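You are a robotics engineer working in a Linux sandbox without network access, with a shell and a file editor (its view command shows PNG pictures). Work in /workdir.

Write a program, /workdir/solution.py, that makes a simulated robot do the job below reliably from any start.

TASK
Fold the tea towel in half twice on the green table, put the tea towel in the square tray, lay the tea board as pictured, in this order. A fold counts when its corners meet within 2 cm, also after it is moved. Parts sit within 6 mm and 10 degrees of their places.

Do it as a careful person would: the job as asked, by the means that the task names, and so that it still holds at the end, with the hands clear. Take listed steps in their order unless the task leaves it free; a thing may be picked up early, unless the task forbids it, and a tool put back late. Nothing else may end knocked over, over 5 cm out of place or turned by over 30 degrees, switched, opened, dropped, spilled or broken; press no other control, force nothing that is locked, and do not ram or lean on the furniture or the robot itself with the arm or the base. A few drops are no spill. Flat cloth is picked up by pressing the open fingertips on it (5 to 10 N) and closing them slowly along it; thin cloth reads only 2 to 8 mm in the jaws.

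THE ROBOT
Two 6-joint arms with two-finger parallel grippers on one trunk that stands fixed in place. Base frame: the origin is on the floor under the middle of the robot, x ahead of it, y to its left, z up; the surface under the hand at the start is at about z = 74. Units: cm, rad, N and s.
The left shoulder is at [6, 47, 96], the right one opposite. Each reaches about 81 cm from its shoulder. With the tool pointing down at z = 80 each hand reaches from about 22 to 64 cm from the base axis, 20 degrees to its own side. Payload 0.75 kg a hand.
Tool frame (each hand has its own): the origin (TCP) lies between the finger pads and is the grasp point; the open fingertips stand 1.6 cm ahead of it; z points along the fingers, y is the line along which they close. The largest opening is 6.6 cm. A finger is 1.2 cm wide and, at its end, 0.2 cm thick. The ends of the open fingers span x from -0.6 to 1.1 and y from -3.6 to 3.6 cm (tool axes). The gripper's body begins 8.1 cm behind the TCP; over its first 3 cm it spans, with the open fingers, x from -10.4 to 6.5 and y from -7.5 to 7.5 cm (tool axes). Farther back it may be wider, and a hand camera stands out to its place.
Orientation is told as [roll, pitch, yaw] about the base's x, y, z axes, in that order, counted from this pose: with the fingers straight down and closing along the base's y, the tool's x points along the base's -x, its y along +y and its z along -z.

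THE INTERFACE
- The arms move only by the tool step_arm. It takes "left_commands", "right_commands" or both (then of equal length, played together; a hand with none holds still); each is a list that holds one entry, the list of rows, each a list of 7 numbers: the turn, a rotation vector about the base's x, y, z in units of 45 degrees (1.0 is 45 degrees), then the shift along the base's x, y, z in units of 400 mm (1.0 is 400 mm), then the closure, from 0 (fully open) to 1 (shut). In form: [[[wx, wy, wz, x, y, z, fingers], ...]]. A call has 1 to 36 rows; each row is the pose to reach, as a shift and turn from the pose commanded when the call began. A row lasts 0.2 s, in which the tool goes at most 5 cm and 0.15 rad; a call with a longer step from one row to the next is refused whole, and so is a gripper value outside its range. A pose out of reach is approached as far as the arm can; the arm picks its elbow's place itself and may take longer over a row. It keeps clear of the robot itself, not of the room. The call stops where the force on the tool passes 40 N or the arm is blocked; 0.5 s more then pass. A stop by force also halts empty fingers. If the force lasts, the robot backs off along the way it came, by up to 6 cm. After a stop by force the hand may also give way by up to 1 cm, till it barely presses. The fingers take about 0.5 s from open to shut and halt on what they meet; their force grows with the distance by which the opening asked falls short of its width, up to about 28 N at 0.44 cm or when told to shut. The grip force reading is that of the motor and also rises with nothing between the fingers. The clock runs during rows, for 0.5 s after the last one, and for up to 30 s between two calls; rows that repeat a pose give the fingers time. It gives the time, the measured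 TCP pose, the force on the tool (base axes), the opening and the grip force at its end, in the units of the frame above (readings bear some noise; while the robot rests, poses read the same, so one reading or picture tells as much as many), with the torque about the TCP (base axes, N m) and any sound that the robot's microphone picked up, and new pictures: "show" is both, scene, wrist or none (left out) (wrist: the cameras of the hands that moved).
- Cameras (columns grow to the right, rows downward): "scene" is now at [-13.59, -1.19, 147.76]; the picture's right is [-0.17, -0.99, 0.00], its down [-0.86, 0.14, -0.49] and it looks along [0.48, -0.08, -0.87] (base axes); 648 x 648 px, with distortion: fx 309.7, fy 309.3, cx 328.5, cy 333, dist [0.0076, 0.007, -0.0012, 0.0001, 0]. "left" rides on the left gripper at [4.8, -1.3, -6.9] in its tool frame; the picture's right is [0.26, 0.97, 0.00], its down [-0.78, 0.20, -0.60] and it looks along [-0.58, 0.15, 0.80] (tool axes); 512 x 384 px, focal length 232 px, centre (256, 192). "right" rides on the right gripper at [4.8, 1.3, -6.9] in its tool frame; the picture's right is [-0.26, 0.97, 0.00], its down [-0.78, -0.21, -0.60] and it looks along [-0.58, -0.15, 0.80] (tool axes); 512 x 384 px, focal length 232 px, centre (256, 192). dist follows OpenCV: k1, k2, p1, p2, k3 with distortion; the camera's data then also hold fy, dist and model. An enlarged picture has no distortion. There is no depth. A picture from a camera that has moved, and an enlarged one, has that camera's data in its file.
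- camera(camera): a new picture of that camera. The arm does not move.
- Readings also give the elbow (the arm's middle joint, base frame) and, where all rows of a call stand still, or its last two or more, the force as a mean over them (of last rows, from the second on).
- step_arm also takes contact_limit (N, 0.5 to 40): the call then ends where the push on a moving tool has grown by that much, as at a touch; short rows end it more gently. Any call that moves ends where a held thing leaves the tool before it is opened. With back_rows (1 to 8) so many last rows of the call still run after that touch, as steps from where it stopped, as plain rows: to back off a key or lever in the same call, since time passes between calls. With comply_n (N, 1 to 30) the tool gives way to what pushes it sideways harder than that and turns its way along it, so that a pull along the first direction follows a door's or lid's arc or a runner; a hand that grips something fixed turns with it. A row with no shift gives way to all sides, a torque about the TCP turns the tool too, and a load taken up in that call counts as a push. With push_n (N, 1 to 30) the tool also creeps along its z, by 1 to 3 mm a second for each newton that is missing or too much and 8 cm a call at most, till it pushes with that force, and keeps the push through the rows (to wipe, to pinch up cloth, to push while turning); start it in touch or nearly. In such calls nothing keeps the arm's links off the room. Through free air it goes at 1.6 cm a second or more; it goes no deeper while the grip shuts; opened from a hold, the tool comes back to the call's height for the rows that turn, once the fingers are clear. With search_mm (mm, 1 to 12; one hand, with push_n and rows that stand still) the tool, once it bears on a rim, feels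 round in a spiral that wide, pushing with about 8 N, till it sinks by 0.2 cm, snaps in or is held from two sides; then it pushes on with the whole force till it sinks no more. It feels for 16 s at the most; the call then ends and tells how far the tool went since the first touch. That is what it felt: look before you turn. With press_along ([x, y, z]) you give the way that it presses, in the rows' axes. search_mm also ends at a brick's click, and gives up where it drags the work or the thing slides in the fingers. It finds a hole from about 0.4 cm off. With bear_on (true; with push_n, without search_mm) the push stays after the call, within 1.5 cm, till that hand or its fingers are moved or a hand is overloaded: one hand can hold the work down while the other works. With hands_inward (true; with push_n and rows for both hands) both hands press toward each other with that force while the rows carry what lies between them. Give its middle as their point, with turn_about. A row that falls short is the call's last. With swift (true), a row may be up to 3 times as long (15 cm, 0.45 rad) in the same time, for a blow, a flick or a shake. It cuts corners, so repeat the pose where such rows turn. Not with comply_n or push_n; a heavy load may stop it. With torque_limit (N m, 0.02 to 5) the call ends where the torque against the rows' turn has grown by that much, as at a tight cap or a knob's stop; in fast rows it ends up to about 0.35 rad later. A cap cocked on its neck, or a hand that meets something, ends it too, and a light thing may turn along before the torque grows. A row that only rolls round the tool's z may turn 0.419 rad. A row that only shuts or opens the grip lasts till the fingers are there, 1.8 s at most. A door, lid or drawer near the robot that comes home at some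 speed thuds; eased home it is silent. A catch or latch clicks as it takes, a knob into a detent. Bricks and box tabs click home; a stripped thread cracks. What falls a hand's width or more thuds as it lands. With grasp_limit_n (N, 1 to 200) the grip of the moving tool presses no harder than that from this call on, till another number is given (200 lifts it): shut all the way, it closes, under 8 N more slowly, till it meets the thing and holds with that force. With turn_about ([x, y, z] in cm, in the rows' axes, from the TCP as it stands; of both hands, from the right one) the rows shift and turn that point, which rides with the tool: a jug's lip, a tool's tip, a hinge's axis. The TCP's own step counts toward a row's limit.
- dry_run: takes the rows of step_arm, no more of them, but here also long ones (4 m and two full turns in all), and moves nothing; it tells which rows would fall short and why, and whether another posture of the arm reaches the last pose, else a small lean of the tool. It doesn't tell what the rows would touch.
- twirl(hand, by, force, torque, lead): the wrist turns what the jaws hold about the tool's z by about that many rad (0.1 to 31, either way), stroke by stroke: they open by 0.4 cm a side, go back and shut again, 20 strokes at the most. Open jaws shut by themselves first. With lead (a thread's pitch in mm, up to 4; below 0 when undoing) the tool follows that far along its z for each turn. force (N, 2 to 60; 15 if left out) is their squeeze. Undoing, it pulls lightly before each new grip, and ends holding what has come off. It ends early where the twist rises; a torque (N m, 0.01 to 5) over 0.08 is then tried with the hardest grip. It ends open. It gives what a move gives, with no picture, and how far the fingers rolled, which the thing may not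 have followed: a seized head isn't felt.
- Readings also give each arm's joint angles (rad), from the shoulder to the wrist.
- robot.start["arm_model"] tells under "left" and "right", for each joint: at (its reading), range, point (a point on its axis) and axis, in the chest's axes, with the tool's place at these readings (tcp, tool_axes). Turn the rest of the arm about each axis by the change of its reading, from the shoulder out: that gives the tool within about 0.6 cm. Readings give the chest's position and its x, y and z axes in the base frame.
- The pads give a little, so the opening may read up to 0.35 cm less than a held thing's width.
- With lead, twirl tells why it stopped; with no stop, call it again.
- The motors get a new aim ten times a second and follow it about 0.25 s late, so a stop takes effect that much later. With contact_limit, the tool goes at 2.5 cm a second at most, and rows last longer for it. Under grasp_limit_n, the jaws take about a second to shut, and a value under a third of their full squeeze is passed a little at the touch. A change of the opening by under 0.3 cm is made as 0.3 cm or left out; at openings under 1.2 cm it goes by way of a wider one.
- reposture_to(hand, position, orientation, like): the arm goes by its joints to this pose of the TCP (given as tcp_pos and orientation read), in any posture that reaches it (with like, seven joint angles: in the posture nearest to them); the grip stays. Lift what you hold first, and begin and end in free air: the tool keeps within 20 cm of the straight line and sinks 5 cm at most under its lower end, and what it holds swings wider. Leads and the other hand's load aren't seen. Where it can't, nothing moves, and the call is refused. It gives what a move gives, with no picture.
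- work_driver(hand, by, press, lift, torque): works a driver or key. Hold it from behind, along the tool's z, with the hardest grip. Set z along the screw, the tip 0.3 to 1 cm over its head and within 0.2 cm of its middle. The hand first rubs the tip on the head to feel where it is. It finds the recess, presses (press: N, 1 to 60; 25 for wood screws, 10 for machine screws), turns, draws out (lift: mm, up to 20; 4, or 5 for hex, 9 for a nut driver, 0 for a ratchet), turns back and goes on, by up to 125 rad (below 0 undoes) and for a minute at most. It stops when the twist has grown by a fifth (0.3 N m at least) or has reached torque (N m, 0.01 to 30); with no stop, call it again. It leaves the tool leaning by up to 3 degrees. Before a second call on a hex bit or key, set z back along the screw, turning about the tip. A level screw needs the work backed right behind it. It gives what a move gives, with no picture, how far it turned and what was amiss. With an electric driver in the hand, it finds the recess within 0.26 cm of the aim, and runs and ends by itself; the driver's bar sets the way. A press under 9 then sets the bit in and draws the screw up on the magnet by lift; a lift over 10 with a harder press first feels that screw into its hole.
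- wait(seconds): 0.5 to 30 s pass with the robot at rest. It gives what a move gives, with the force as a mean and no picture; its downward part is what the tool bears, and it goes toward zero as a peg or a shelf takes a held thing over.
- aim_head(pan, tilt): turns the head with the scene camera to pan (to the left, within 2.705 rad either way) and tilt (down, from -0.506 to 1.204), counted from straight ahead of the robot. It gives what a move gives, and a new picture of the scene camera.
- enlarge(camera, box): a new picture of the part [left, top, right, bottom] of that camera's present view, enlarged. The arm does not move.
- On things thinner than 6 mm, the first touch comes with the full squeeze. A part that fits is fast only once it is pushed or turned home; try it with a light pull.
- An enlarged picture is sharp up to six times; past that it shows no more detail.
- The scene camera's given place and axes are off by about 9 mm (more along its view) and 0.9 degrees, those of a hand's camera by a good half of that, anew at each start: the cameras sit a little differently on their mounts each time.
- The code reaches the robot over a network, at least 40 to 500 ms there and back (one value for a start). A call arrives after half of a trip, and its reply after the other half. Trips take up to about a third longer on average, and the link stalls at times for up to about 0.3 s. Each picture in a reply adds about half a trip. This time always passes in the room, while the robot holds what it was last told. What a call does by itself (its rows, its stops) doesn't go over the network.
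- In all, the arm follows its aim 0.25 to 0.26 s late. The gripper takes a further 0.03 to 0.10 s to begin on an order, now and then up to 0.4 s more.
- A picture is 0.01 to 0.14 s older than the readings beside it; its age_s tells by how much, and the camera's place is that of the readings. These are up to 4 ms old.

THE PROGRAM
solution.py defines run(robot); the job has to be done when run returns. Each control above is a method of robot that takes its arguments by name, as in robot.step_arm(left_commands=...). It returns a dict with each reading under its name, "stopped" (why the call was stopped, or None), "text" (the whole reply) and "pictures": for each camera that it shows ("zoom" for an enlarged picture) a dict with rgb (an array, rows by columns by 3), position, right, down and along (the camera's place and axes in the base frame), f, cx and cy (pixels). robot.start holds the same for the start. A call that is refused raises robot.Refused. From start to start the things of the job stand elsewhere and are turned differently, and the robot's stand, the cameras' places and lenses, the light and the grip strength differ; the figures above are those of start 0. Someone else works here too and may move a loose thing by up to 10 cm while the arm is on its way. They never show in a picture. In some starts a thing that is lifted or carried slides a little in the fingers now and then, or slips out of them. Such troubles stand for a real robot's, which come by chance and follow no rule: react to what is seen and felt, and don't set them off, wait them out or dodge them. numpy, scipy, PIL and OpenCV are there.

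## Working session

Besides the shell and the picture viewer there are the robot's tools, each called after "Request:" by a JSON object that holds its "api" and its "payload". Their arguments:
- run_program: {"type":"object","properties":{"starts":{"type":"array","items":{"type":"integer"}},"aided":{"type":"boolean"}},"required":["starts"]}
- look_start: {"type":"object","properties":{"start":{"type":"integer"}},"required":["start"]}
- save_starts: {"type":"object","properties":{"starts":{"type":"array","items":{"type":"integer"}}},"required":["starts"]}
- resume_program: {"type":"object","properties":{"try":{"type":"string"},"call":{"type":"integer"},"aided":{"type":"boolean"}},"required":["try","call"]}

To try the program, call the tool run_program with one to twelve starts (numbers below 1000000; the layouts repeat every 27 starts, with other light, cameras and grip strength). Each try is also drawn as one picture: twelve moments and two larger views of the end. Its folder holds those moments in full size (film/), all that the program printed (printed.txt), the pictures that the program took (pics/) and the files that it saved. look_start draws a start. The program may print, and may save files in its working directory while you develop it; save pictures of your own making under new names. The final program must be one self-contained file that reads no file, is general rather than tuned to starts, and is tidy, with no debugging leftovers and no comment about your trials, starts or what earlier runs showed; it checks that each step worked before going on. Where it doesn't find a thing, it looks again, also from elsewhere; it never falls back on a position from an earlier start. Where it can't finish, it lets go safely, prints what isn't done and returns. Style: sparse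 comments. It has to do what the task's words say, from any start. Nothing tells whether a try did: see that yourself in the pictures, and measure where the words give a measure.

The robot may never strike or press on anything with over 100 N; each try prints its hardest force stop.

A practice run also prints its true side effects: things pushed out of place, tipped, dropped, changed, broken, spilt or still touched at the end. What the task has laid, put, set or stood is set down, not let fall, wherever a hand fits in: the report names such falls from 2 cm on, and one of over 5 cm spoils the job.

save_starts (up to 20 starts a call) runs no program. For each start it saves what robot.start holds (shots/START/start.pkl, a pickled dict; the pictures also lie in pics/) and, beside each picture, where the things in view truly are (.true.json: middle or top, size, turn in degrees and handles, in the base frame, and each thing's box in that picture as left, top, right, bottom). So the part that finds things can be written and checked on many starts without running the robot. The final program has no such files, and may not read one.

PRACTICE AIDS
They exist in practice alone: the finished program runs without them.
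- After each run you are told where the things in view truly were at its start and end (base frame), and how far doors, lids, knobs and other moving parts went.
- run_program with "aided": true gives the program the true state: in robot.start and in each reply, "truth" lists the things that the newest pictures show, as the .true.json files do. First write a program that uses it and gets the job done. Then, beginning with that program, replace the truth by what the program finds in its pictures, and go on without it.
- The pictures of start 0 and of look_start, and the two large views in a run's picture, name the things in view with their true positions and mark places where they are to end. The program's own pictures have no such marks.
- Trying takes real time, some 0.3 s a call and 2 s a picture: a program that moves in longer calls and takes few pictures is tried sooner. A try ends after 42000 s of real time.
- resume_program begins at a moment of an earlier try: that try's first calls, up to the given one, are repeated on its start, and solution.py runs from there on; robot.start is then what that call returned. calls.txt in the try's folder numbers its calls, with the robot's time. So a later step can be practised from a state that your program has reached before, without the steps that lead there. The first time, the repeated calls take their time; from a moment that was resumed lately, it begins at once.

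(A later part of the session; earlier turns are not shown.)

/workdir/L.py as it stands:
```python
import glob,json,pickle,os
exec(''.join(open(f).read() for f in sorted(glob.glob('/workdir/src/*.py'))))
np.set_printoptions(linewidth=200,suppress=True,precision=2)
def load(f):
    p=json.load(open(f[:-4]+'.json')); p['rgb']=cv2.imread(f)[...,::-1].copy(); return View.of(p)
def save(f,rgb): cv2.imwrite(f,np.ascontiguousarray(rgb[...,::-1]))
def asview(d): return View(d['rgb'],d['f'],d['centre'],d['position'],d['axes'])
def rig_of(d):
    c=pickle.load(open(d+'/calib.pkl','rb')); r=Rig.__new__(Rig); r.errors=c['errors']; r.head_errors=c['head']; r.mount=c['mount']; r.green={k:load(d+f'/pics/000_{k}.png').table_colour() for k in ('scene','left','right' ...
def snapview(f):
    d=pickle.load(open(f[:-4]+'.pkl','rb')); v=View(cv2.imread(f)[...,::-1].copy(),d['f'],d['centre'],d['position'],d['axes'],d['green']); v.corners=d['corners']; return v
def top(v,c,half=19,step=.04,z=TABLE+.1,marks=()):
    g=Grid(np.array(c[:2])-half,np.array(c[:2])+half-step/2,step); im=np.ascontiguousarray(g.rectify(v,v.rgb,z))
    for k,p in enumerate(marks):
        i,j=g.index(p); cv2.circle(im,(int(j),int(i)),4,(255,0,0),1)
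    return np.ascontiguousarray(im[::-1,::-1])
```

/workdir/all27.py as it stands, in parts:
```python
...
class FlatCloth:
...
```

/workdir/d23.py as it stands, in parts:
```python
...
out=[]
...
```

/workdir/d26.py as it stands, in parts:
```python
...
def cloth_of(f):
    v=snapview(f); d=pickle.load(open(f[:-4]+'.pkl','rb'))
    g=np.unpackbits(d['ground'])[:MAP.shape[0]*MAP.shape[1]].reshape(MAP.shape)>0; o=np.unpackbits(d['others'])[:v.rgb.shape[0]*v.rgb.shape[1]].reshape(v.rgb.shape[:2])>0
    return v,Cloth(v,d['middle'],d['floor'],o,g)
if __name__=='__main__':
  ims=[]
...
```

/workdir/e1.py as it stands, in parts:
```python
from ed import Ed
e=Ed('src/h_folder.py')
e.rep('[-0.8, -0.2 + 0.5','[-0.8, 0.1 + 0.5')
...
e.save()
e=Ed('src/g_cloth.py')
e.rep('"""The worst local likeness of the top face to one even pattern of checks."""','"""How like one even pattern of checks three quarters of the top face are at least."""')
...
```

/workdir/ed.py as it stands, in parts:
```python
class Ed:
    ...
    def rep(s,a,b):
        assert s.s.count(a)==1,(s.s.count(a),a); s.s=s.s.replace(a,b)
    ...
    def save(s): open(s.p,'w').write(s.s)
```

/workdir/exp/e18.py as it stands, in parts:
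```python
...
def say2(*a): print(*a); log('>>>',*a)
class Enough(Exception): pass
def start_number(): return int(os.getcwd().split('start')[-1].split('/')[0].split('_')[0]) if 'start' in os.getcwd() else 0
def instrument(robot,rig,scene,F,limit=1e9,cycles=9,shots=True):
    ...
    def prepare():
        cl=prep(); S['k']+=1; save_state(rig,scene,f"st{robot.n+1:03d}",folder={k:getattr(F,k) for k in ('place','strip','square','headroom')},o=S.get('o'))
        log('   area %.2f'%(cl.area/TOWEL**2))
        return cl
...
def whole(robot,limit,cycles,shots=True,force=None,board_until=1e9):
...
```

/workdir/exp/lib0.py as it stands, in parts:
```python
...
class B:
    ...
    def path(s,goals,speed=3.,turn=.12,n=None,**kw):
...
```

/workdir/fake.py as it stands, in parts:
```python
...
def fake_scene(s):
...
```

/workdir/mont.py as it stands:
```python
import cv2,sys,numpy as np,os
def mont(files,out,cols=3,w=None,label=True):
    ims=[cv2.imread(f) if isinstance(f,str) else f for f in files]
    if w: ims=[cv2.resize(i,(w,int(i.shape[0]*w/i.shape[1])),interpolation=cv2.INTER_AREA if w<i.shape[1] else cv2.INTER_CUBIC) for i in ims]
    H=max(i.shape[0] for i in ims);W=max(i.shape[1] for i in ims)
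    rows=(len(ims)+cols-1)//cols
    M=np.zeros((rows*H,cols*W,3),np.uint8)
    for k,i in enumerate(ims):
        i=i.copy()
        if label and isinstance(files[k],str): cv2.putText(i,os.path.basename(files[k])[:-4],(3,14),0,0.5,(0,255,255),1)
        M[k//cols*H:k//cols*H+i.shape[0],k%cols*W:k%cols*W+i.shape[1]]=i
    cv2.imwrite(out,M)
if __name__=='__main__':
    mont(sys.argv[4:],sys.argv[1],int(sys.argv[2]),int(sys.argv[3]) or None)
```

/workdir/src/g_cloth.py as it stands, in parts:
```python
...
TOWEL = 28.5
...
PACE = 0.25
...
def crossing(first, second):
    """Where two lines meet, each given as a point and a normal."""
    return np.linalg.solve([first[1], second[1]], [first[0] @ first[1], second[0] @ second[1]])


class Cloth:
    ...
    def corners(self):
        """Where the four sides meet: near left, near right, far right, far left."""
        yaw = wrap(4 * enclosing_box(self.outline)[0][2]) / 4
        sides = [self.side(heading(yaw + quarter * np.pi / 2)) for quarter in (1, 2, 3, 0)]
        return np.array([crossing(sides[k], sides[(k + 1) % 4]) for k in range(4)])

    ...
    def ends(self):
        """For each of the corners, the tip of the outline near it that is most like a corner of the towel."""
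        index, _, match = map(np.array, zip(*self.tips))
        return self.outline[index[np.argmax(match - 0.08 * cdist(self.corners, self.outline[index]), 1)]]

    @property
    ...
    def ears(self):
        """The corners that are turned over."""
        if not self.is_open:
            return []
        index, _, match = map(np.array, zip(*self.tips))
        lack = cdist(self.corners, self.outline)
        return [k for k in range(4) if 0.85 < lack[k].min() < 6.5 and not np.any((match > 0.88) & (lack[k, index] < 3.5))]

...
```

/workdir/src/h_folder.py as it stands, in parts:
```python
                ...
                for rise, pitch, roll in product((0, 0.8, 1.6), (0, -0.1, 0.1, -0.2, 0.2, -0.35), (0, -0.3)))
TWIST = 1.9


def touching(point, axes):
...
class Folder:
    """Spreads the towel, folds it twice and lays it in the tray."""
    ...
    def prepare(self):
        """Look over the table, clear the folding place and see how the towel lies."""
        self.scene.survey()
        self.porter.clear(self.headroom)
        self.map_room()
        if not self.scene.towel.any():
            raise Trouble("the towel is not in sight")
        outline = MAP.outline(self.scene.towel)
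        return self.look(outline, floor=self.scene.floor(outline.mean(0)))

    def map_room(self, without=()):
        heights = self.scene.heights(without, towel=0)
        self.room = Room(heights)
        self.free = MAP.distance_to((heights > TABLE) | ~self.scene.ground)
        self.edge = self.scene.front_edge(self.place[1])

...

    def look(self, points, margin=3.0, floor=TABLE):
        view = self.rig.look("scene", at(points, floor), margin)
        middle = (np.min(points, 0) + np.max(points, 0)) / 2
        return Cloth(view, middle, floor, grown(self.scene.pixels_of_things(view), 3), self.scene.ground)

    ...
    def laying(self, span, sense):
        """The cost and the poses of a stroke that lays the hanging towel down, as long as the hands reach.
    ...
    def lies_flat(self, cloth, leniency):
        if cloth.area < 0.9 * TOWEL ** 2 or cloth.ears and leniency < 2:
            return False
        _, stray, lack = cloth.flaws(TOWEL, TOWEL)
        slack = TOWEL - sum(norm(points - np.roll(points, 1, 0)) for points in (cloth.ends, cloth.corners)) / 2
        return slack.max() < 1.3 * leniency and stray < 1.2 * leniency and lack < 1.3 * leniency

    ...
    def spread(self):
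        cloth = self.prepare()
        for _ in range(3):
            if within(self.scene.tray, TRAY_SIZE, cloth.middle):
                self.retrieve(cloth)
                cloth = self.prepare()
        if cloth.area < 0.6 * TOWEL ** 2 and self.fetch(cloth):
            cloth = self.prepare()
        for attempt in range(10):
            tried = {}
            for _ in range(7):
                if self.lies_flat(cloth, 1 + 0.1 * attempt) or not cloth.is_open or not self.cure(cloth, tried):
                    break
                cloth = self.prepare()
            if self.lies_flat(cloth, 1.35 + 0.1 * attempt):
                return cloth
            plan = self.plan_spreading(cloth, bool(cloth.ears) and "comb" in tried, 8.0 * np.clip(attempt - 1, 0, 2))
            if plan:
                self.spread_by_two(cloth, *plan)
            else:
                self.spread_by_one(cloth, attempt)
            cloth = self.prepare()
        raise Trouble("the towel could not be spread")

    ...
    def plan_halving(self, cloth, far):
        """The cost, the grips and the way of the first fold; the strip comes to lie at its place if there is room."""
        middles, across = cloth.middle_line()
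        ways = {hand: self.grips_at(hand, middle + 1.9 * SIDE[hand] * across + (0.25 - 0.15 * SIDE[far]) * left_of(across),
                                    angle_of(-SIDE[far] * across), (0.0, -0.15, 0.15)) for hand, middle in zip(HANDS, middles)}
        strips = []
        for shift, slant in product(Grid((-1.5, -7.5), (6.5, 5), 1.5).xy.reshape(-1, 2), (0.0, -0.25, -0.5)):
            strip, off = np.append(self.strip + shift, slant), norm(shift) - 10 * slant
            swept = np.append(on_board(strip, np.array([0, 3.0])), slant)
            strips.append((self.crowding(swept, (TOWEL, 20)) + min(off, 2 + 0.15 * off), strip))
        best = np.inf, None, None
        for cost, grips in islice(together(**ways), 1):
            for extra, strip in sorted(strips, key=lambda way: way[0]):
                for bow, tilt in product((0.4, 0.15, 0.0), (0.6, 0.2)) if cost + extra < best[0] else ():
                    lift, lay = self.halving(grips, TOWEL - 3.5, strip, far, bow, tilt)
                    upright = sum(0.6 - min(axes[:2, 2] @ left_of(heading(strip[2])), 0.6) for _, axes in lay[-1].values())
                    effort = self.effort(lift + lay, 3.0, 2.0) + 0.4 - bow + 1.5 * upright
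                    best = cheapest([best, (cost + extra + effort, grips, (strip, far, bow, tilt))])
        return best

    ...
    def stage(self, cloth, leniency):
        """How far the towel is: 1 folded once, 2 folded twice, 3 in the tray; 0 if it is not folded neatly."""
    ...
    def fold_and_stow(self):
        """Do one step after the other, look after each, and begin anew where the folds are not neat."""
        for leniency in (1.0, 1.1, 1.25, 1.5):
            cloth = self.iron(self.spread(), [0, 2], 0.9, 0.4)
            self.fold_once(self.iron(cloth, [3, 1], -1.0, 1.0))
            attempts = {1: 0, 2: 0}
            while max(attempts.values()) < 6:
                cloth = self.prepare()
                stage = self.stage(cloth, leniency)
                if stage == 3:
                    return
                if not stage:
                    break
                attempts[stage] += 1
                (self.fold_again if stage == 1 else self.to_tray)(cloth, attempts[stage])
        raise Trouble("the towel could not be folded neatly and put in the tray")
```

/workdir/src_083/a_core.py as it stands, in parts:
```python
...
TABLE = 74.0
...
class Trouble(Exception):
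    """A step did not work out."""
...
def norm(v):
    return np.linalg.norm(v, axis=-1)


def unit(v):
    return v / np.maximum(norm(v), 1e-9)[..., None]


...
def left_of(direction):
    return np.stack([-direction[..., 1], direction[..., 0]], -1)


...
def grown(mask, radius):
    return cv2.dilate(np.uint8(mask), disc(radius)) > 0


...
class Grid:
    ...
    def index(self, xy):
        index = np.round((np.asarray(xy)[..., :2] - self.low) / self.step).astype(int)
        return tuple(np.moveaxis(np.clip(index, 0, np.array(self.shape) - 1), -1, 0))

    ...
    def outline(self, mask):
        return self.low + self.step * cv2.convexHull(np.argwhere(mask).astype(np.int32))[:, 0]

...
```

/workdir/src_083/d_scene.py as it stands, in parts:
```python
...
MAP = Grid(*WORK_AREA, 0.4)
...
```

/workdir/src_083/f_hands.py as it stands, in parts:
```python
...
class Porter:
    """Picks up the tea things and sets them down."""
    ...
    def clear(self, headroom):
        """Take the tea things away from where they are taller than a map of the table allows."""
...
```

View /workdir/pics/a.png

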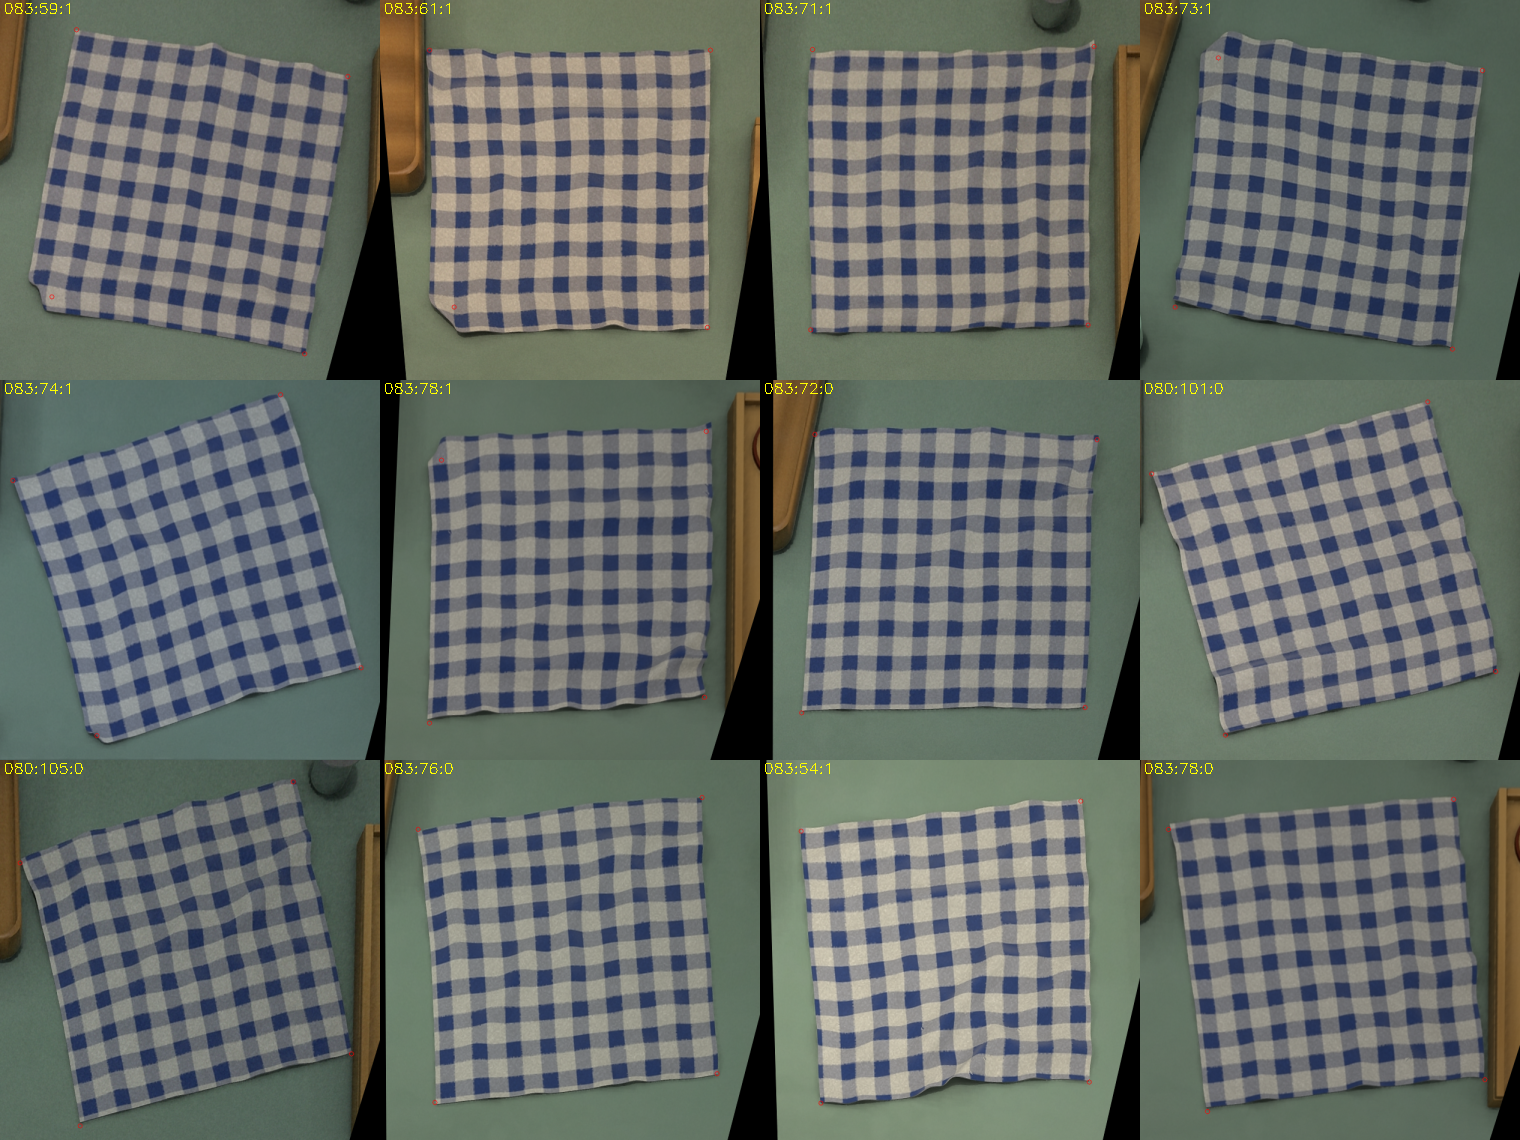

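```bash
cd /workdir; cat > d27.py <<'E'
from d26 import *
from multiprocessing import Pool
def local(cl,k):
    i=np.argmin(norm(cl.outline-cl.corners[k])); n=len(cl.outline); lines=[]
    for s in (1,-1):
        p=cl.outline[(i+s*np.arange(int(2.5/PACE),int(6.5/PACE)))%n]; lines.append((p.mean(0),left_of(unit(p[8:].mean(0)-p[:8].mean(0)))))
    return norm(cl.outline-crossing(*lines)).min()
def one(f):
    try:
        v,cl=cloth_of(f)
        if cl.area<0.88*TOWEL**2 or not cl.is_open: return []
        idx,bend,match=map(np.array,zip(*cl.tips)); out=[]
        for k,c in enumerate(cl.corners):
            lack=norm(cl.outline-c).min(); t=v.corners[np.argmin(norm(v.corners[:,:2]-c))]; near=norm(cl.outline[idx]-c)<3.5
            j=np.argmax(match*near) if near.any() else None
            out.append((f,k,lack,0 if j is None else match[j],0 if j is None else bend[j],local(cl,k),norm(t[:2]-c),norm(cl.outline-t[:2]).min()*(1 if cl.mask[cl.grid.index(t[:2])] else -1),t[2]-TABLE,k in cl.ears,*c))
        return out
    except Exception as e: return []
if __name__=='__main__':
    cv2.setNumThreads(1); fs=[f for r in ('079','080','083') for f in sorted(glob.glob(f'runs/{r}_start*/s[0-9]*[0-9].png')) if '_' not in os.path.basename(f)]
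    fs=[f for f in fs if (lambda c:c is not None and np.sort(cdist(c,c)[np.triu_indices(4,1)])[0]>22)(pickle.load(open(f[:-4]+'.pkl','rb'))['corners'])]; print(len(fs))
    with Pool(2) as p: R=sum(p.map(one,fs,4),[])
    pickle.dump(R,open('data/ears.pkl','wb'))
    for r in sorted(R,key=lambda r:r[2]):
        if r[2]<3 and (r[2]>0.75 or r[6]>1.7 or r[7]>.6): print(r[0][5:].replace('_start',':').replace('.png',''),r[1],'lack %.1f match %.2f bend %.2f local %.1f | off %.1f inside %.1f z %.1f'%r[2:9],'E'*r[9])
E
time python3 d27.py > d27.txt; wc -l d27.txt; head -1 d27.txt; cut -c1-100 d27.txt | awk 'NR%1==0' | head -130
```

```text
186 d27.txt
221
221
080:98/s303 0 lack 0.0 match 0.94 bend 1.38 local 0.6 | off 1.9 inside -0.2 z 0.1 
083:55/s408 1 lack 0.1 match 0.85 bend 1.32 local 0.8 | off 1.6 inside 0.9 z 0.1 
080:98/s316 0 lack 0.1 match 0.94 bend 1.41 local 0.6 | off 1.9 inside -0.3 z 0.1 
080:98/s290 0 lack 0.1 match 0.95 bend 1.32 local 0.5 | off 1.8 inside -0.1 z 0.1 
080:100/s215 1 lack 0.1 match 0.84 bend 1.42 local 0.7 | off 1.8 inside -0.5 z 0.5 
083:54/s490 1 lack 0.1 match 0.78 bend 1.68 local 1.4 | off 2.9 inside -0.2 z 0.1 
083:70/s562 0 lack 0.1 match 0.88 bend 1.47 local 1.1 | off 1.7 inside 0.2 z 0.1 
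083:71/s509 2 lack 0.2 match 0.53 bend 2.18 local 0.2 | off 1.8 inside 0.3 z 1.0 
083:71/s522 2 lack 0.2 match 0.64 bend 2.13 local 0.1 | off 1.8 inside 0.3 z 1.0 
083:70/s492 2 lack 0.2 match 0.88 bend 1.80 local 0.1 | off 1.1 inside 0.6 z 1.4 
083:70/s492 1 lack 0.2 match 0.00 bend 0.00 local 1.0 | off 4.1 inside 0.0 z 0.1 
083:70/s614 2 lack 0.2 match 0.90 bend 1.68 local 0.5 | off 1.1 inside 0.7 z 1.5 
080:98/s207 0 lack 0.2 match 0.94 bend 1.36 local 0.9 | off 2.1 inside -0.2 z 0.1 
083:70/s627 2 lack 0.3 match 0.91 bend 1.67 local 0.5 | off 0.9 inside 0.7 z 1.6 
080:100/s202 1 lack 0.3 match 0.85 bend 1.34 local 0.8 | off 1.7 inside -0.4 z 0.5 
083:77/s154 3 lack 0.3 match 0.55 bend 1.28 local 0.2 | off 3.4 inside 0.7 z 0.1 
083:77/s332 0 lack 0.3 match 0.92 bend 1.54 local 0.2 | off 2.3 inside 0.1 z 0.1 
080:98/s194 1 lack 0.3 match 0.81 bend 1.41 local 0.4 | off 3.2 inside 0.3 z 0.1 
080:104/s207 2 lack 0.4 match 0.64 bend 1.93 local 0.3 | off 2.0 inside -0.2 z 0.1 
080:104/s201 2 lack 0.4 match 0.64 bend 1.93 local 0.3 | off 2.0 inside -0.2 z 0.1 
080:98/s181 1 lack 0.4 match 0.86 bend 1.35 local 0.5 | off 3.2 inside 0.4 z 0.1 
080:105/s198 2 lack 0.5 match 0.95 bend 1.46 local 0.3 | off 2.0 inside 0.2 z 0.1 
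080:98/s207 3 lack 0.6 match 0.64 bend 1.05 local 0.8 | off 1.3 inside 0.7 z 1.3 
080:98/s194 3 lack 0.6 match 0.70 bend 1.11 local 0.7 | off 1.4 inside 0.7 z 1.4 
083:77/s211 2 lack 0.6 match 0.66 bend 1.53 local 0.1 | off 1.7 inside -0.1 z 0.2 
083:76/s490 2 lack 0.7 match 0.66 bend 1.54 local 1.7 | off 2.0 inside 1.3 z 1.6 
083:78/s488 3 lack 0.7 match 0.89 bend 0.82 local 1.2 | off 1.8 inside 1.1 z 0.1 
080:98/s181 3 lack 0.7 match 0.63 bend 1.13 local 0.7 | off 1.7 inside 0.9 z 1.4 
083:70/s536 2 lack 0.7 match 0.76 bend 1.89 local 0.8 | off 1.9 inside 0.9 z 2.5 
080:98/s290 3 lack 0.7 match 0.66 bend 0.95 local 1.4 | off 1.6 inside 0.7 z 0.9 
083:73/s502 0 lack 0.8 match 0.82 bend 1.18 local 0.3 | off 0.5 inside -0.4 z 0.2 
083:70/s588 1 lack 0.8 match 0.80 bend 1.08 local 0.9 | off 0.8 inside -0.2 z 0.1 
083:55/s421 0 lack 0.8 match 0.96 bend 1.54 local 0.1 | off 0.7 inside -0.3 z 0.1 
083:78/s222 3 lack 0.8 match 0.97 bend 1.36 local 0.1 | off 1.0 inside 0.0 z 0.1 
083:55/s666 3 lack 0.8 match 0.91 bend 1.34 local 0.6 | off 0.9 inside -0.2 z 0.1 
083:78/s449 1 lack 0.8 match 0.87 bend 1.26 local 0.7 | off 0.3 inside -0.5 z 1.0 
083:78/s261 1 lack 0.8 match 0.94 bend 1.23 local 1.1 | off 0.7 inside -0.2 z 0.1 
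083:74/s154 3 lack 0.8 match 0.88 bend 1.38 local 0.2 | off 1.2 inside -0.2 z 0.1 
083:77/s211 0 lack 0.8 match 0.93 bend 1.64 local 0.1 | off 0.7 inside 0.1 z 0.1 
083:59/s352 2 lack 0.8 match 0.95 bend 1.30 local 0.5 | off 0.6 inside -0.2 z 0.1 
083:78/s462 0 lack 0.8 match 0.81 bend 1.16 local 0.9 | off 0.4 inside -0.8 z 1.1 
083:74/s462 0 lack 0.8 match 0.67 bend 0.80 local 1.6 | off 1.0 inside 0.1 z 0.9 
083:70/s575 2 lack 0.8 match 0.76 bend 1.93 local 0.9 | off 1.6 inside 0.6 z 2.3 
083:76/s477 0 lack 0.8 match 0.94 bend 1.33 local 0.5 | off 1.1 inside -0.1 z 0.1 
083:59/s339 2 lack 0.8 match 0.96 bend 1.27 local 0.6 | off 0.6 inside -0.2 z 0.1 
080:82/s152 2 lack 0.8 match 0.85 bend 1.38 local 0.0 | off 1.2 inside 0.1 z 0.1 
083:76/s516 0 lack 0.8 match 0.95 bend 1.32 local 0.5 | off 1.0 inside 0.0 z 0.1 
083:54/s159 3 lack 0.8 match 0.87 bend 1.39 local 0.1 | off 1.5 inside -0.1 z 0.1 
083:78/s501 3 lack 0.8 match 0.84 bend 0.83 local 1.3 | off 2.1 inside 1.1 z 0.1 
083:54/s159 2 lack 0.8 match 0.96 bend 1.44 local 0.3 | off 0.8 inside 0.1 z 0.1 
083:55/s408 2 lack 0.8 match 0.86 bend 1.24 local 0.9 | off 0.7 inside 0.1 z 0.1 
080:104/s188 2 lack 0.8 match 0.80 bend 1.72 local 0.2 | off 1.5 inside -0.1 z 0.1 
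083:70/s549 2 lack 0.8 match 0.75 bend 1.94 local 0.8 | off 1.8 inside 0.9 z 2.5 
080:104/s188 1 lack 0.8 match 0.69 bend 0.83 local 1.4 | off 1.2 inside 0.2 z 1.5 
083:59/s365 2 lack 0.8 match 0.94 bend 1.30 local 0.5 | off 0.7 inside -0.1 z 0.1 
083:70/s505 1 lack 0.8 match 0.78 bend 1.20 local 1.0 | off 1.0 inside -0.2 z 0.1 
083:76/s503 2 lack 0.9 match 0.77 bend 1.41 local 1.7 | off 2.3 inside 1.3 z 1.3 E
083:78/s558 3 lack 0.9 match 0.91 bend 0.98 local 1.3 | off 2.4 inside 0.9 z 0.1 
083:73/s178 3 lack 0.9 match 0.97 bend 1.44 local 0.2 | off 1.0 inside 0.1 z 0.2 
080:107/s140 1 lack 0.9 match 0.94 bend 1.24 local 0.8 | off 0.7 inside -0.4 z 0.5 
083:71/s192 0 lack 0.9 match 0.81 bend 1.12 local 1.0 | off 1.4 inside -0.2 z 0.7 E
083:74/s141 3 lack 0.9 match 0.89 bend 1.40 local 0.2 | off 1.0 inside 0.1 z 0.1 
083:76/s118 2 lack 0.9 match 0.70 bend 1.40 local 0.4 | off 1.8 inside -0.2 z 0.1 E
080:104/s207 1 lack 0.9 match 0.59 bend 0.90 local 1.0 | off 1.3 inside 0.1 z 1.6 E
083:76/s118 3 lack 0.9 match 0.96 bend 1.40 local 0.2 | off 0.9 inside -0.3 z 0.1 
080:104/s201 1 lack 0.9 match 0.67 bend 0.89 local 1.0 | off 1.3 inside 0.2 z 1.6 E
083:78/s449 0 lack 0.9 match 0.85 bend 1.26 local 0.9 | off 0.5 inside -0.7 z 1.0 E
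083:55/s408 0 lack 0.9 match 0.96 bend 1.55 local 0.1 | off 0.6 inside -0.3 z 0.1 
083:70/s588 0 lack 0.9 match 0.86 bend 1.42 local 0.4 | off 2.3 inside 0.2 z 0.1 E
080:81/s155 3 lack 0.9 match 0.95 bend 1.42 local 0.3 | off 0.9 inside 0.1 z 0.1 
080:98/s303 3 lack 0.9 match 0.61 bend 1.04 local 1.1 | off 1.8 inside 0.7 z 1.0 E
083:76/s529 3 lack 0.9 match 0.95 bend 1.35 local 0.8 | off 1.1 inside -0.2 z 0.1 
083:70/s219 0 lack 0.9 match 0.97 bend 1.43 local 0.3 | off 0.8 inside -0.1 z 0.2 
083:74/s423 0 lack 0.9 match 0.66 bend 0.76 local 1.4 | off 1.3 inside 0.1 z 0.9 E
083:72/s130 3 lack 0.9 match 0.51 bend 1.02 local 0.6 | off 1.0 inside -0.2 z 0.1 E
083:76/s503 0 lack 0.9 match 0.96 bend 1.33 local 0.6 | off 1.1 inside -0.1 z 0.1 
083:61/s487 1 lack 1.0 match 0.89 bend 1.42 local 0.3 | off 1.0 inside 0.1 z 0.1 
083:73/s209 1 lack 1.0 match 0.70 bend 1.23 local 1.0 | off 0.8 inside -0.7 z 1.3 E
083:70/s562 2 lack 1.0 match 0.78 bend 1.89 local 0.7 | off 1.8 inside 0.7 z 2.3 E
083:76/s477 2 lack 1.0 match 0.60 bend 1.51 local 1.1 | off 2.4 inside 1.0 z 1.7 E
083:78/s222 2 lack 1.0 match 0.72 bend 1.32 local 0.9 | off 1.6 inside 0.1 z 0.1 E
083:55/s139 3 lack 1.0 match 0.96 bend 1.34 local 0.1 | off 1.5 inside 0.1 z 0.1 
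083:71/s179 0 lack 1.0 match 0.76 bend 1.17 local 1.0 | off 1.5 inside -0.1 z 0.7 E
080:98/s316 3 lack 1.0 match 0.64 bend 1.04 local 1.1 | off 1.8 inside 0.7 z 0.9 E
080:104/s233 1 lack 1.0 match 0.52 bend 0.82 local 1.1 | off 1.4 inside 0.2 z 2.0 E
083:73/s489 0 lack 1.0 match 0.81 bend 1.24 local 0.4 | off 0.7 inside -0.3 z 0.1 E
083:77/s270 3 lack 1.0 match 0.54 bend 1.15 local 0.5 | off 1.1 inside -0.3 z 0.1 E
080:105/s198 3 lack 1.0 match 0.97 bend 1.39 local 0.2 | off 1.6 inside -0.2 z 0.1 
083:70/s206 0 lack 1.0 match 0.96 bend 1.39 local 0.2 | off 0.9 inside -0.2 z 0.2 
083:59/s141 3 lack 1.0 match 0.96 bend 1.41 local 0.1 | off 1.1 inside -0.1 z 0.1 
080:81/s168 3 lack 1.0 match 0.98 bend 1.43 local 0.2 | off 1.1 inside 0.1 z 0.1 
083:55/s692 3 lack 1.0 match 0.87 bend 1.22 local 0.9 | off 1.1 inside -0.1 z 0.1 E
080:81/s142 3 lack 1.0 match 0.97 bend 1.47 local 0.2 | off 1.1 inside 0.1 z 0.1 
083:73/s222 3 lack 1.1 match 0.92 bend 1.37 local 0.3 | off 1.4 inside -0.1 z 0.1 
083:76/s516 2 lack 1.1 match 0.64 bend 1.42 local 1.6 | off 2.7 inside 1.3 z 1.4 E
083:70/s347 1 lack 1.1 match 0.58 bend 0.84 local 1.6 | off 1.3 inside 0.2 z 1.8 E
083:76/s490 0 lack 1.1 match 0.95 bend 1.29 local 0.6 | off 1.2 inside -0.2 z 0.1 
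083:76/s464 2 lack 1.1 match 0.85 bend 1.42 local 1.0 | off 2.3 inside 0.8 z 1.6 E
083:78/s475 1 lack 1.1 match 0.87 bend 1.32 local 0.5 | off 0.8 inside -0.4 z 1.0 E
083:78/s449 3 lack 1.1 match 0.76 bend 1.21 local 1.3 | off 2.5 inside 1.1 z 0.1 E
083:78/s475 3 lack 1.1 match 0.86 bend 0.87 local 1.6 | off 2.1 inside 0.9 z 0.1 E
083:71/s509 3 lack 1.1 match 0.79 bend 1.25 local 0.5 | off 1.6 inside -0.3 z 0.1 E
083:70/s562 1 lack 1.1 match 0.82 bend 1.16 local 0.8 | off 1.0 inside -0.1 z 0.1 E
083:73/s209 3 lack 1.1 match 0.83 bend 1.45 local 0.1 | off 2.1 inside 0.8 z 0.1 E
083:77/s154 0 lack 1.1 match 0.84 bend 1.36 local 0.5 | off 1.1 inside -0.5 z 1.0 E
083:70/s193 0 lack 1.1 match 0.97 bend 1.43 local 0.2 | off 1.0 inside -0.1 z 0.2 
083:73/s567 3 lack 1.1 match 0.85 bend 0.91 local 2.2 | off 2.6 inside 1.4 z 0.1 E
083:74/s180 3 lack 1.2 match 0.63 bend 1.26 local 0.4 | off 1.3 inside 0.1 z 0.6 E
080:98/s277 3 lack 1.2 match 0.60 bend 0.87 local 1.0 | off 2.2 inside 0.7 z 1.3 E
080:101/s202 1 lack 1.2 match 0.93 bend 1.24 local 0.4 | off 1.2 inside 0.1 z 0.1 
083:55/s421 1 lack 1.2 match 0.73 bend 1.26 local 0.8 | off 3.7 inside 2.0 z 0.1 E
080:98/s264 3 lack 1.2 match 0.63 bend 0.82 local 0.9 | off 2.3 inside 0.7 z 1.3 E
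083:77/s167 2 lack 1.2 match 0.92 bend 1.45 local 0.4 | off 1.2 inside -0.2 z 0.1 
083:70/s308 0 lack 1.2 match 0.80 bend 1.51 local 0.8 | off 1.3 inside -0.3 z 0.1 E
083:78/s527 3 lack 1.2 match 0.88 bend 0.91 local 1.2 | off 2.8 inside 0.9 z 0.1 E
080:82/s152 3 lack 1.2 match 0.97 bend 1.41 local 0.2 | off 1.7 inside 0.1 z 0.2 
083:78/s514 3 lack 1.2 match 0.90 bend 1.01 local 0.5 | off 2.4 inside 0.9 z 0.1 
080:81/s199 0 lack 1.3 match 0.96 bend 1.46 local 0.4 | off 1.2 inside -0.1 z 0.1 
083:77/s167 3 lack 1.3 match 0.89 bend 1.26 local 0.3 | off 4.4 inside 1.1 z 0.2 
083:77/s154 2 lack 1.3 match 0.90 bend 1.41 local 0.4 | off 1.3 inside -0.1 z 0.1 
083:70/s549 1 lack 1.3 match 0.78 bend 1.12 local 0.8 | off 1.2 inside -0.1 z 0.1 E
083:78/s462 3 lack 1.3 match 0.77 bend 1.15 local 1.4 | off 2.5 inside 1.1 z 0.1 E
083:73/s554 3 lack 1.3 match 0.88 bend 0.93 local 2.4 | off 2.8 inside 1.4 z 0.1 
083:74/s397 0 lack 1.3 match 0.64 bend 0.78 local 1.0 | off 1.3 inside -0.1 z 1.0 E
080:100/s202 3 lack 1.3 match 0.98 bend 1.41 local 0.1 | off 1.8 inside -0.1 z 0.1 
080:86/s146 3 lack 1.4 match 0.94 bend 1.33 local 0.1 | off 1.3 inside -0.1 z 0.1 
083:70/s575 1 lack 1.4 match 0.77 bend 1.08 local 0.9 | off 1.3 inside -0.2 z 0.2 E
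080:104/s220 2 lack 1.4 match 0.57 bend 0.96 local 0.1 | off 1.2 inside -0.3 z 0.5 E
083:78/s545 3 lack 1.4 match 0.87 bend 1.00 local 1.2 | off 2.6 inside 1.0 z 0.1 E
real	0m21.917s
user	0m38.095s
sys	0m4.167s
```

```bash
cd /workdir; python3 - <<'E'
import pickle,numpy as np
R=pickle.load(open('data/ears.pkl','rb')); A=np.array([r[2:10] for r in R],float); lack,match,bend,local,off,ins,z,E=A.T
bad=(ins>.6)&(off>1.7); good=(ins<.35)&(z<.6)&(off<2)
print(len(A),bad.sum(),good.sum())
for name,e in dict(now=E>0,a=(lack>.85)&~((match>.88)&(bend>1.2)),b=(lack>.75)&~((match>.84)&(bend>1.2)),c=(lack>.65)&~((match>.8)&(bend>1.15)),d=(lack>.85)&~((match>.8)&(bend>1.15)),
  e=(lack>.65)&((match<.8)|(bend<1.1))).items(): print(name,'missed',(bad&~e).sum(),'false',(good&e).sum(),'other',(~bad&~good&e).sum())
e=(lack>.65)&~((match>.8)&(bend>1.15))
for r,b,g,x in zip(R,bad,good,e):
    if b and not x or g and x: print('MISS' if b else 'FALSE',r[0][5:],r[1],np.round(r[2:9],2))
E
```

```text
712 75 538
now missed 19 false 15 other 20
a missed 8 false 15 other 21
b missed 7 false 18 other 20
c missed 7 false 16 other 24
d missed 13 false 9 other 16
e missed 7 false 16 other 22
FALSE 080_start104/s162.png 2 [0.7  0.69 1.68 0.49 0.75 0.08 0.1 ]
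FALSE 080_start104/s220.png 2 [ 1.37  0.57  0.96  0.09  1.17 -0.25  0.5 ]
MISS 083_start59/s378.png 0 [1.66 0.94 1.15 1.68 2.78 0.9  0.1 ]
MISS 083_start59/s391.png 0 [1.46 0.94 1.15 1.77 2.46 0.95 0.1 ]
FALSE 083_start70/s505.png 1 [ 0.84  0.78  1.2   0.96  1.02 -0.15  0.1 ]
FALSE 083_start70/s549.png 1 [ 1.28  0.78  1.12  0.81  1.18 -0.13  0.1 ]
FALSE 083_start70/s575.png 1 [ 1.37  0.77  1.08  0.88  1.27 -0.17  0.2 ]
FALSE 083_start70/s588.png 1 [ 0.76  0.8   1.08  0.85  0.76 -0.15  0.1 ]
FALSE 083_start70/s614.png 1 [ 0.68  0.79  1.1   0.86  0.54 -0.15  0.1 ]
FALSE 083_start71/s509.png 3 [ 1.11  0.79  1.25  0.51  1.62 -0.28  0.1 ]
FALSE 083_start72/s130.png 3 [ 0.94  0.51  1.02  0.63  0.98 -0.16  0.1 ]
FALSE 083_start73/s139.png 3 [ 0.66  0.6   1.17  0.53  0.9  -0.06  0.1 ]
MISS 083_start73/s209.png 3 [1.13 0.83 1.45 0.13 2.07 0.75 0.1 ]
FALSE 083_start73/s541.png 0 [ 0.68  0.76  1.32  0.29  0.54 -0.39  0.3 ]
FALSE 083_start74/s141.png 2 [0.68 0.63 1.61 0.09 0.75 0.12 0.1 ]
FALSE 083_start74/s180.png 3 [1.15 0.63 1.26 0.36 1.26 0.1  0.6 ]
FALSE 083_start76/s118.png 2 [ 0.88  0.7   1.4   0.38  1.76 -0.24  0.1 ]
MISS 083_start76/s464.png 2 [1.09 0.85 1.42 0.99 2.27 0.81 1.6 ]
MISS 083_start76/s555.png 1 [1.93 0.84 1.15 1.16 2.93 0.93 1.4 ]
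MISS 083_start77/s154.png 3 [0.28 0.55 1.28 0.15 3.37 0.72 0.1 ]
MISS 083_start77/s167.png 3 [1.27 0.89 1.26 0.29 4.4  1.11 0.2 ]
FALSE 083_start77/s270.png 3 [ 1.02  0.54  1.15  0.51  1.14 -0.27  0.1 ]
FALSE 083_start78/s222.png 2 [0.98 0.72 1.32 0.85 1.57 0.13 0.1 ]
```

```bash
cd /workdir; cat ed.py; sed -n 1,40p src/a_core.py | grep -n import; python3 - <<'E'
from ed import Ed
e=Ed('src/g_cloth.py')
e.rep("""        index, _, match = map(np.array, zip(*self.tips))
        lack = cdist(self.corners, self.outline)
        return [k for k in range(4) if 0.85 < lack[k].min() < 6.5 and not np.any((match > 0.88) & (lack[k, index] < 3.5))]""",
"""        whole = [index for index, bend, match in self.tips if match > 0.88 and bend > 1.2]
        lack = cdist(self.corners, self.outline)
        return [k for k in range(4) if 0.85 < lack[k].min() < 6.5 and not np.any(lack[k, whole] < 3.5)]""")
e.save()
e=Ed('src/h_folder.py')
e.rep("""        self.porter.clear(self.headroom)
        self.map_room()""","""        spread = self.scene.towel.sum() * MAP.step ** 2 > 0.7 * TOWEL ** 2
        self.porter.clear(np.where(spread & grown(self.scene.towel, 2.5 / MAP.step), 0, self.headroom))
        self.map_room()""")
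e.rep("TWIST = 1.9\n","TWIST = 1.9\nPATIENCE = 2400\n")
e.rep("""        for attempt in range(10):
            tried = {}
            for _ in range(7):
                if self.lies_flat(cloth, 1 + 0.1 * attempt) or""","""        for attempt in takewhile(lambda _: self.time_used() < 1, count()):
            tried = {}
            for _ in range(7):
                if self.lies_flat(cloth, 1 + 0.06 * attempt) or""")
e.rep("1.35 + 0.1 * attempt","1.35 + 0.06 * attempt")
e.rep("""raise Trouble("the towel could not be spread")""","""raise Trouble("the towel could not be folded neatly in good time")""")
e.rep("""        for leniency in (1.0, 1.1, 1.25, 1.5):
""","""        while True:
""")
e.rep("stage = self.stage(cloth, leniency)","stage = self.stage(cloth, 1 + 0.4 * self.time_used() ** 3)")
e.rep("""        raise Trouble("the towel could not be folded neatly and put in the tray")
""","")
e.rep("""    def look(self, points, margin=3.0, floor=TABLE):""","""    def time_used(self):
        return self.rig.reading["time_s"] / PATIENCE

    def look(self, points, margin=3.0, floor=TABLE):""")
e.rep("(0.0, -0.25, -0.5)):","(0.0, -0.25, -0.5, -0.75)):")
e.save()
E
grep -n "count" src/*.py | grep -v "kind.count\|bincount" | cut -c1-140
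```

```text
class Ed:
    def __init__(s,p): s.p=p; s.s=open(p).read()
    def rep(s,a,b):
        assert s.s.count(a)==1,(s.s.count(a),a); s.s=s.s.replace(a,b)
    def block(s,start,end,new):
        i=s.s.index(start); j=s.s.index(end,i) if end else len(s.s); s.s=s.s[:i]+new+s.s[j:]
    def save(s): open(s.p,'w').write(s.s)
2:from dataclasses import dataclass, replace
3:from functools import cache, cached_property
4:from itertools import islice, permutations, product
6:import cv2
7:import numpy as np
8:from scipy import ndimage
9:from scipy.optimize import least_squares
10:from scipy.sparse import coo_matrix
11:from scipy.sparse.csgraph import dijkstra
12:from scipy.spatial.distance import cdist
13:from scipy.spatial.transform import Rotation
src/a_core.py:160:        count = 1 + int(max(max(norm(shift) / 4.9, norm(spin) / 0.147) for shift, spin in steps.values()))
src/a_core.py:164:                            for part in np.arange(1, count + 1) / count]
src/a_core.py:445:            count = int(np.ceil(max(rows, *(max(norm((ends[h] - state[h])[:3]) / speed,
src/a_core.py:448:                for s in np.linspace(state[hand], ends[hand], count + 1)[1:]:
src/c_things.py:22:    count: int
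src/e_porter.py:153:    count = int(max(len(way) / 3.2, abs(offs[1] - offs[0]) / 0.1)) + 2
src/e_porter.py:154:    way = np.stack([np.interp(np.linspace(0, len(way) - 1, count), np.arange(len(way)), v) for v in way.T], 1)
src/e_porter.py:158:    for xy, off in zip(way, np.linspace(*offs, count)):
src/e_porter.py:168:    needs = np.max([need - 2.5 * np.abs(np.arange(count) - k) for k, need in enumerate(needs)], 0)
src/f_hands.py:32:    def free_spots(self, thing, cost, count):
src/f_hands.py:38:        for _ in range(count):
src/f_hands.py:325:        """Look at a laid thing from close by; it counts as laid no longer if it has left its place."""
src/g_cloth.py:11:    """How dark the checks are at places on the towel, counted from its white corner."""
src/g_cloth.py:30:    """The towel seen from above: its outline, counter-clockwise, and where that is hem and corner."""
src/g_cloth.py:87:        count, likeness, kind = len(self.outline), self.hems.max(1), self.hems.argmax(1)
src/g_cloth.py:90:        first, second = np.mgrid[:count:2, :count:2].reshape(2, -1)
src/g_cloth.py:91:        chord, steps = self.outline[second] - self.outline[first], (second - first) % count
src/g_cloth.py:97:                & np.all((corners - first[:, None]) % count > steps[:, None], 1))
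src/g_cloth.py:103:            whole = (end - start) % count
src/g_cloth.py:105:                worth += 6 * ((first - start) % count + steps < whole)
src/g_cloth.py:107:        worth[(length < 8) | (length > 26) | (2 * steps > count)] = -np.inf
src/g_cloth.py:195:        """The middle of a side: there a white stripe ends, as counted from the white hem."""
src/h_folder.py:611:        for attempt in takewhile(lambda _: self.time_used() < 1, count()):
```

```bash
cd /workdir; python3 - <<'E'
from ed import Ed
e=Ed('src/h_folder.py')
e.rep("""        for attempt in takewhile(lambda _: self.time_used() < 1, count()):
            tried = {}
""","""        for attempt in range(20):
            if self.time_used() > 1:
                break
            tried = {}
""")
e.save()
E
time python3 all27.py 23 5 18 24
```

```text
23 pl[ 43.6 -20.8] strip[ 39.15 -15.05] turn 4.3 [5. 5. 5. 5.]  sq[-9.  3.] take 0.7/inf p0.75 carry 1.0 [ 0.18 -0.3  18.  ] halve inf None moves 4  t4,4,0 sqshift False cup:r0 flat True
 5 pl[ 43.6 -15.6] strip[40.4  -9.85] turn 2.8 [3. 3. 3. 3.]  sq[-6.  0.] take 0.7/inf p0.7 carry 0.4 [ 0.06  0.   18.  ] halve 6.2 (array([ 3.  , -1.5 , -0.25]), (0.15, 0.2)) moves 4  t4,4,5 | there inf shift True [np.float64(0.4), np.float64(0.0)] sqshift True [np.float64(0.8), np.float64(0.5)] flat True
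18 pl[ 43.6 -14.4] strip[40.4  -8.65] turn 2.7 [2. 3. 4. 2.]  sq[-9.  0.] take 0.7/inf p0.7 carry 0.3 [-0.06  0.   18.  ] halve 6.2 (array([ 3.  , -1.5 , -0.25]), (0.15, 0.2)) moves 4  t5,4,4 | there inf shift True [np.float64(0.2), np.float64(0.0)] sqshift False [np.float64(0.2), np.float64(0.0)] flat True
24 pl[ 44.  -15.2] strip[41.65 -9.45] turn 2.9 [3. 3. 4. 3.]  sq[-9.  0.] take 0.6/inf p0.75 carry 0.4 [ 0.06  0.   18.  ] halve 6.5 (array([ 1.5 , -4.5 , -0.75]), (0.15, 0.2)) moves 6  t5,5,4 | there inf shift True [np.float64(0.5), np.float64(0.2)] sqshift False [np.float64(0.5), np.float64(0.2)] flat True
real	0m27.037s
user	0m47.736s
sys	0m0.275s
```

```bash
cd /workdir; cat > d28.py <<'E'
from all27 import *
S=fake_scene(int(sys.argv[1])); P=Porter(None,S); S.survey=lambda:None
def carry(t,p,pl): t.foot=p.foot; return True
P.carry=carry; F=Folder(None,S,P); P.clear(F.headroom); F.map_room(); print(S.tray,S.board,F.place,F.edge,F.strip)
for c in ([40,-20.8],[40,-17],[40,-13],[43,-23]):
    for far in ('right','left'):
        h=F.plan_halving(FlatCloth(np.array(c,float)),far); print(c,far,h[0],h[2],h[1] and [g.pitch for g in h[1].values()])
print([F.laying(18.,s)[0] for s in (1,-1)])
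E
time python3 d28.py 23; grep -E "zone|plan |halving|>>>" runs/083_start77/log.txt runs/080_start104/log.txt | cut -c1-120 | head -50; W=180 C=9 ROW=1 python3 spv.py 083 77
```

```text
[58.    5.    0.02] [ 42.7  -47.6   -1.61] [ 43.6 -20.8] 24.39999999999997 [ 39.15 -15.05]
[40, -20.8] right 8.2277295993872 (array([ 45.15, -21.05,  -0.5 ]), 'right', 0.0, 0.2) [np.float64(0.6283185307179586), np.float64(0.0)]
[40, -20.8] left inf None None
[40, -17] right 8.039044637216044 (array([ 45.15, -21.05,  -0.5 ]), 'right', 0.0, 0.2) [np.float64(0.3839724354387525), np.float64(0.0)]
[40, -17] left inf None None
[40, -13] right 7.827312682820194 (array([ 45.15, -21.05,  -0.5 ]), 'right', 0.0, 0.2) [np.float64(0.20943951023931956), np.float64(0.0)]
[40, -13] left inf None None
[43, -23] right 9.574529419464142 (array([ 45.15, -21.05,  -0.5 ]), 'right', 0.0, 0.2) [np.float64(0.6283185307179586), np.float64(0.3839724354387525)]
[43, -23] left inf None None
[np.float64(5.20857722940919), np.float64(4.5252187671772255)]
runs/083_start77/log.txt:zone [ 43.6 -20.8] [ 40.4 -16.3] [ 38.52 -13.3 ]
runs/083_start77/log.txt:   plan 22.2 (1, np.False_)
runs/083_start77/log.txt:   plan 39.9 (-1, np.True_)
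runs/083_start77/log.txt:   plan 34.2 (-1, np.False_)
runs/083_start77/log.txt:   plan 40.0 (1, np.True_)
runs/083_start77/log.txt:   plan 26.7 (1, np.False_)
runs/083_start77/log.txt:   plan 33.1 (-1, np.True_)
runs/083_start77/log.txt:   plan 40.0 (1, np.True_)
runs/083_start77/log.txt:   plan 33.5 (1, np.True_)
runs/083_start77/log.txt:   plan 28.0 (-1, np.False_)
runs/083_start77/log.txt:   plan 19.1 (1, np.False_)
runs/083_start77/log.txt:>>> trouble the towel could not be spread
runs/080_start104/log.txt:zone [ 43.6 -20.8] [ 40.   -15.05] [ 38.12 -12.05]
runs/080_start104/log.txt:   plan 22.0 (1, np.False_)
runs/080_start104/log.txt:   plan 33.5 (-1, np.False_)
runs/080_start104/log.txt:>>> enough
real	0m46.572s
user	0m46.536s
sys	0m0.302s
```

View /workdir/pics/a.png

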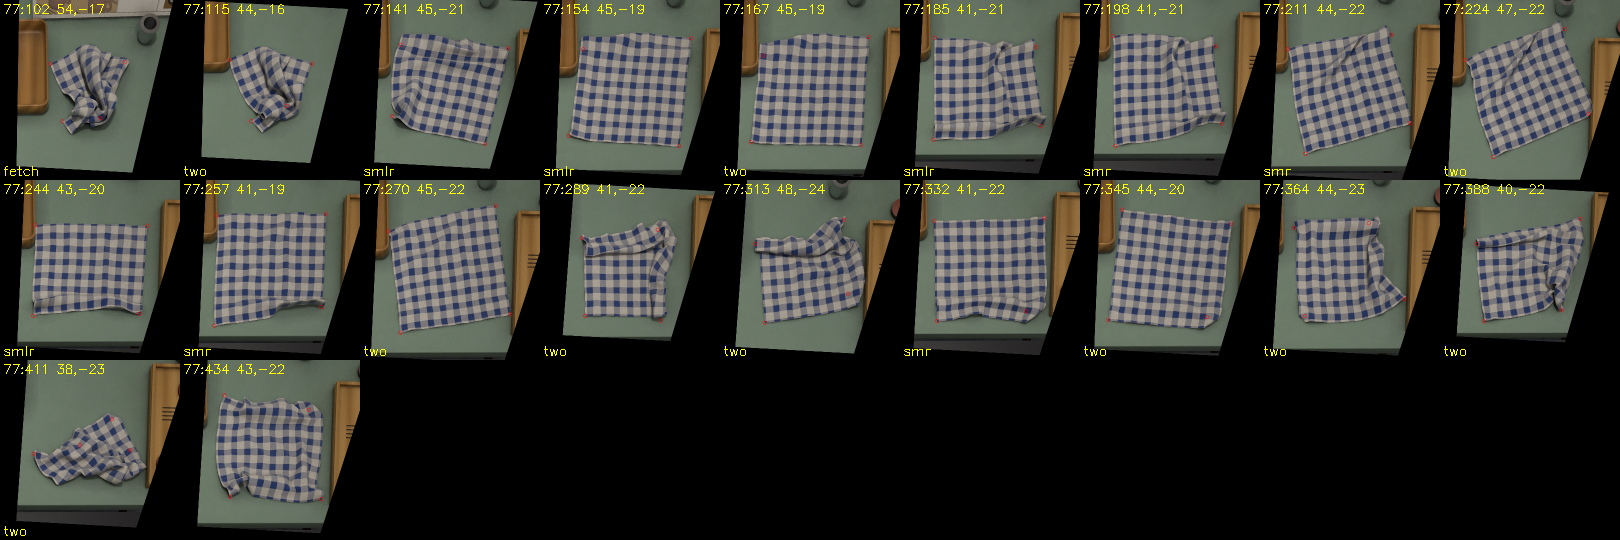

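```bash
cd /workdir; sed -i 's/(0.0, -0.25, -0.5, -0.75)):/(0.0, -0.25, -0.5)):/' src/h_folder.py
python3 - <<'E'
from ed import Ed
e=Ed('exp/e18.py')
e.rep("""        cl=prep(); S['k']+=1;""","""        if robot.t>CAP[S['cycle']>1]: raise Enough()
        cl=prep(); S['k']+=1;""")
e.rep("class Enough(Exception): pass","class Enough(Exception): pass\nCAP=[1e9,1e9]")
e.save()
E
cat > exp/r23.py <<'E'
CAP=[740,640]
def run(robot): whole(robot,560,2,board_until=0)
E
./build.sh exp/t3.py exp/e18.py exp/r23.py; python3 names.py solution.py; rm -rf src_088; cp -r src src_088
```

```text
unused defs ['board_only', 'resume', 'run', 'say', 'start_number', 'watch_porter']
unused globals ['board_only', 'resume', 'run', 'say', 'start_number', 'sys', 'watch_porter']
unknown attrs ['__dict__']
```

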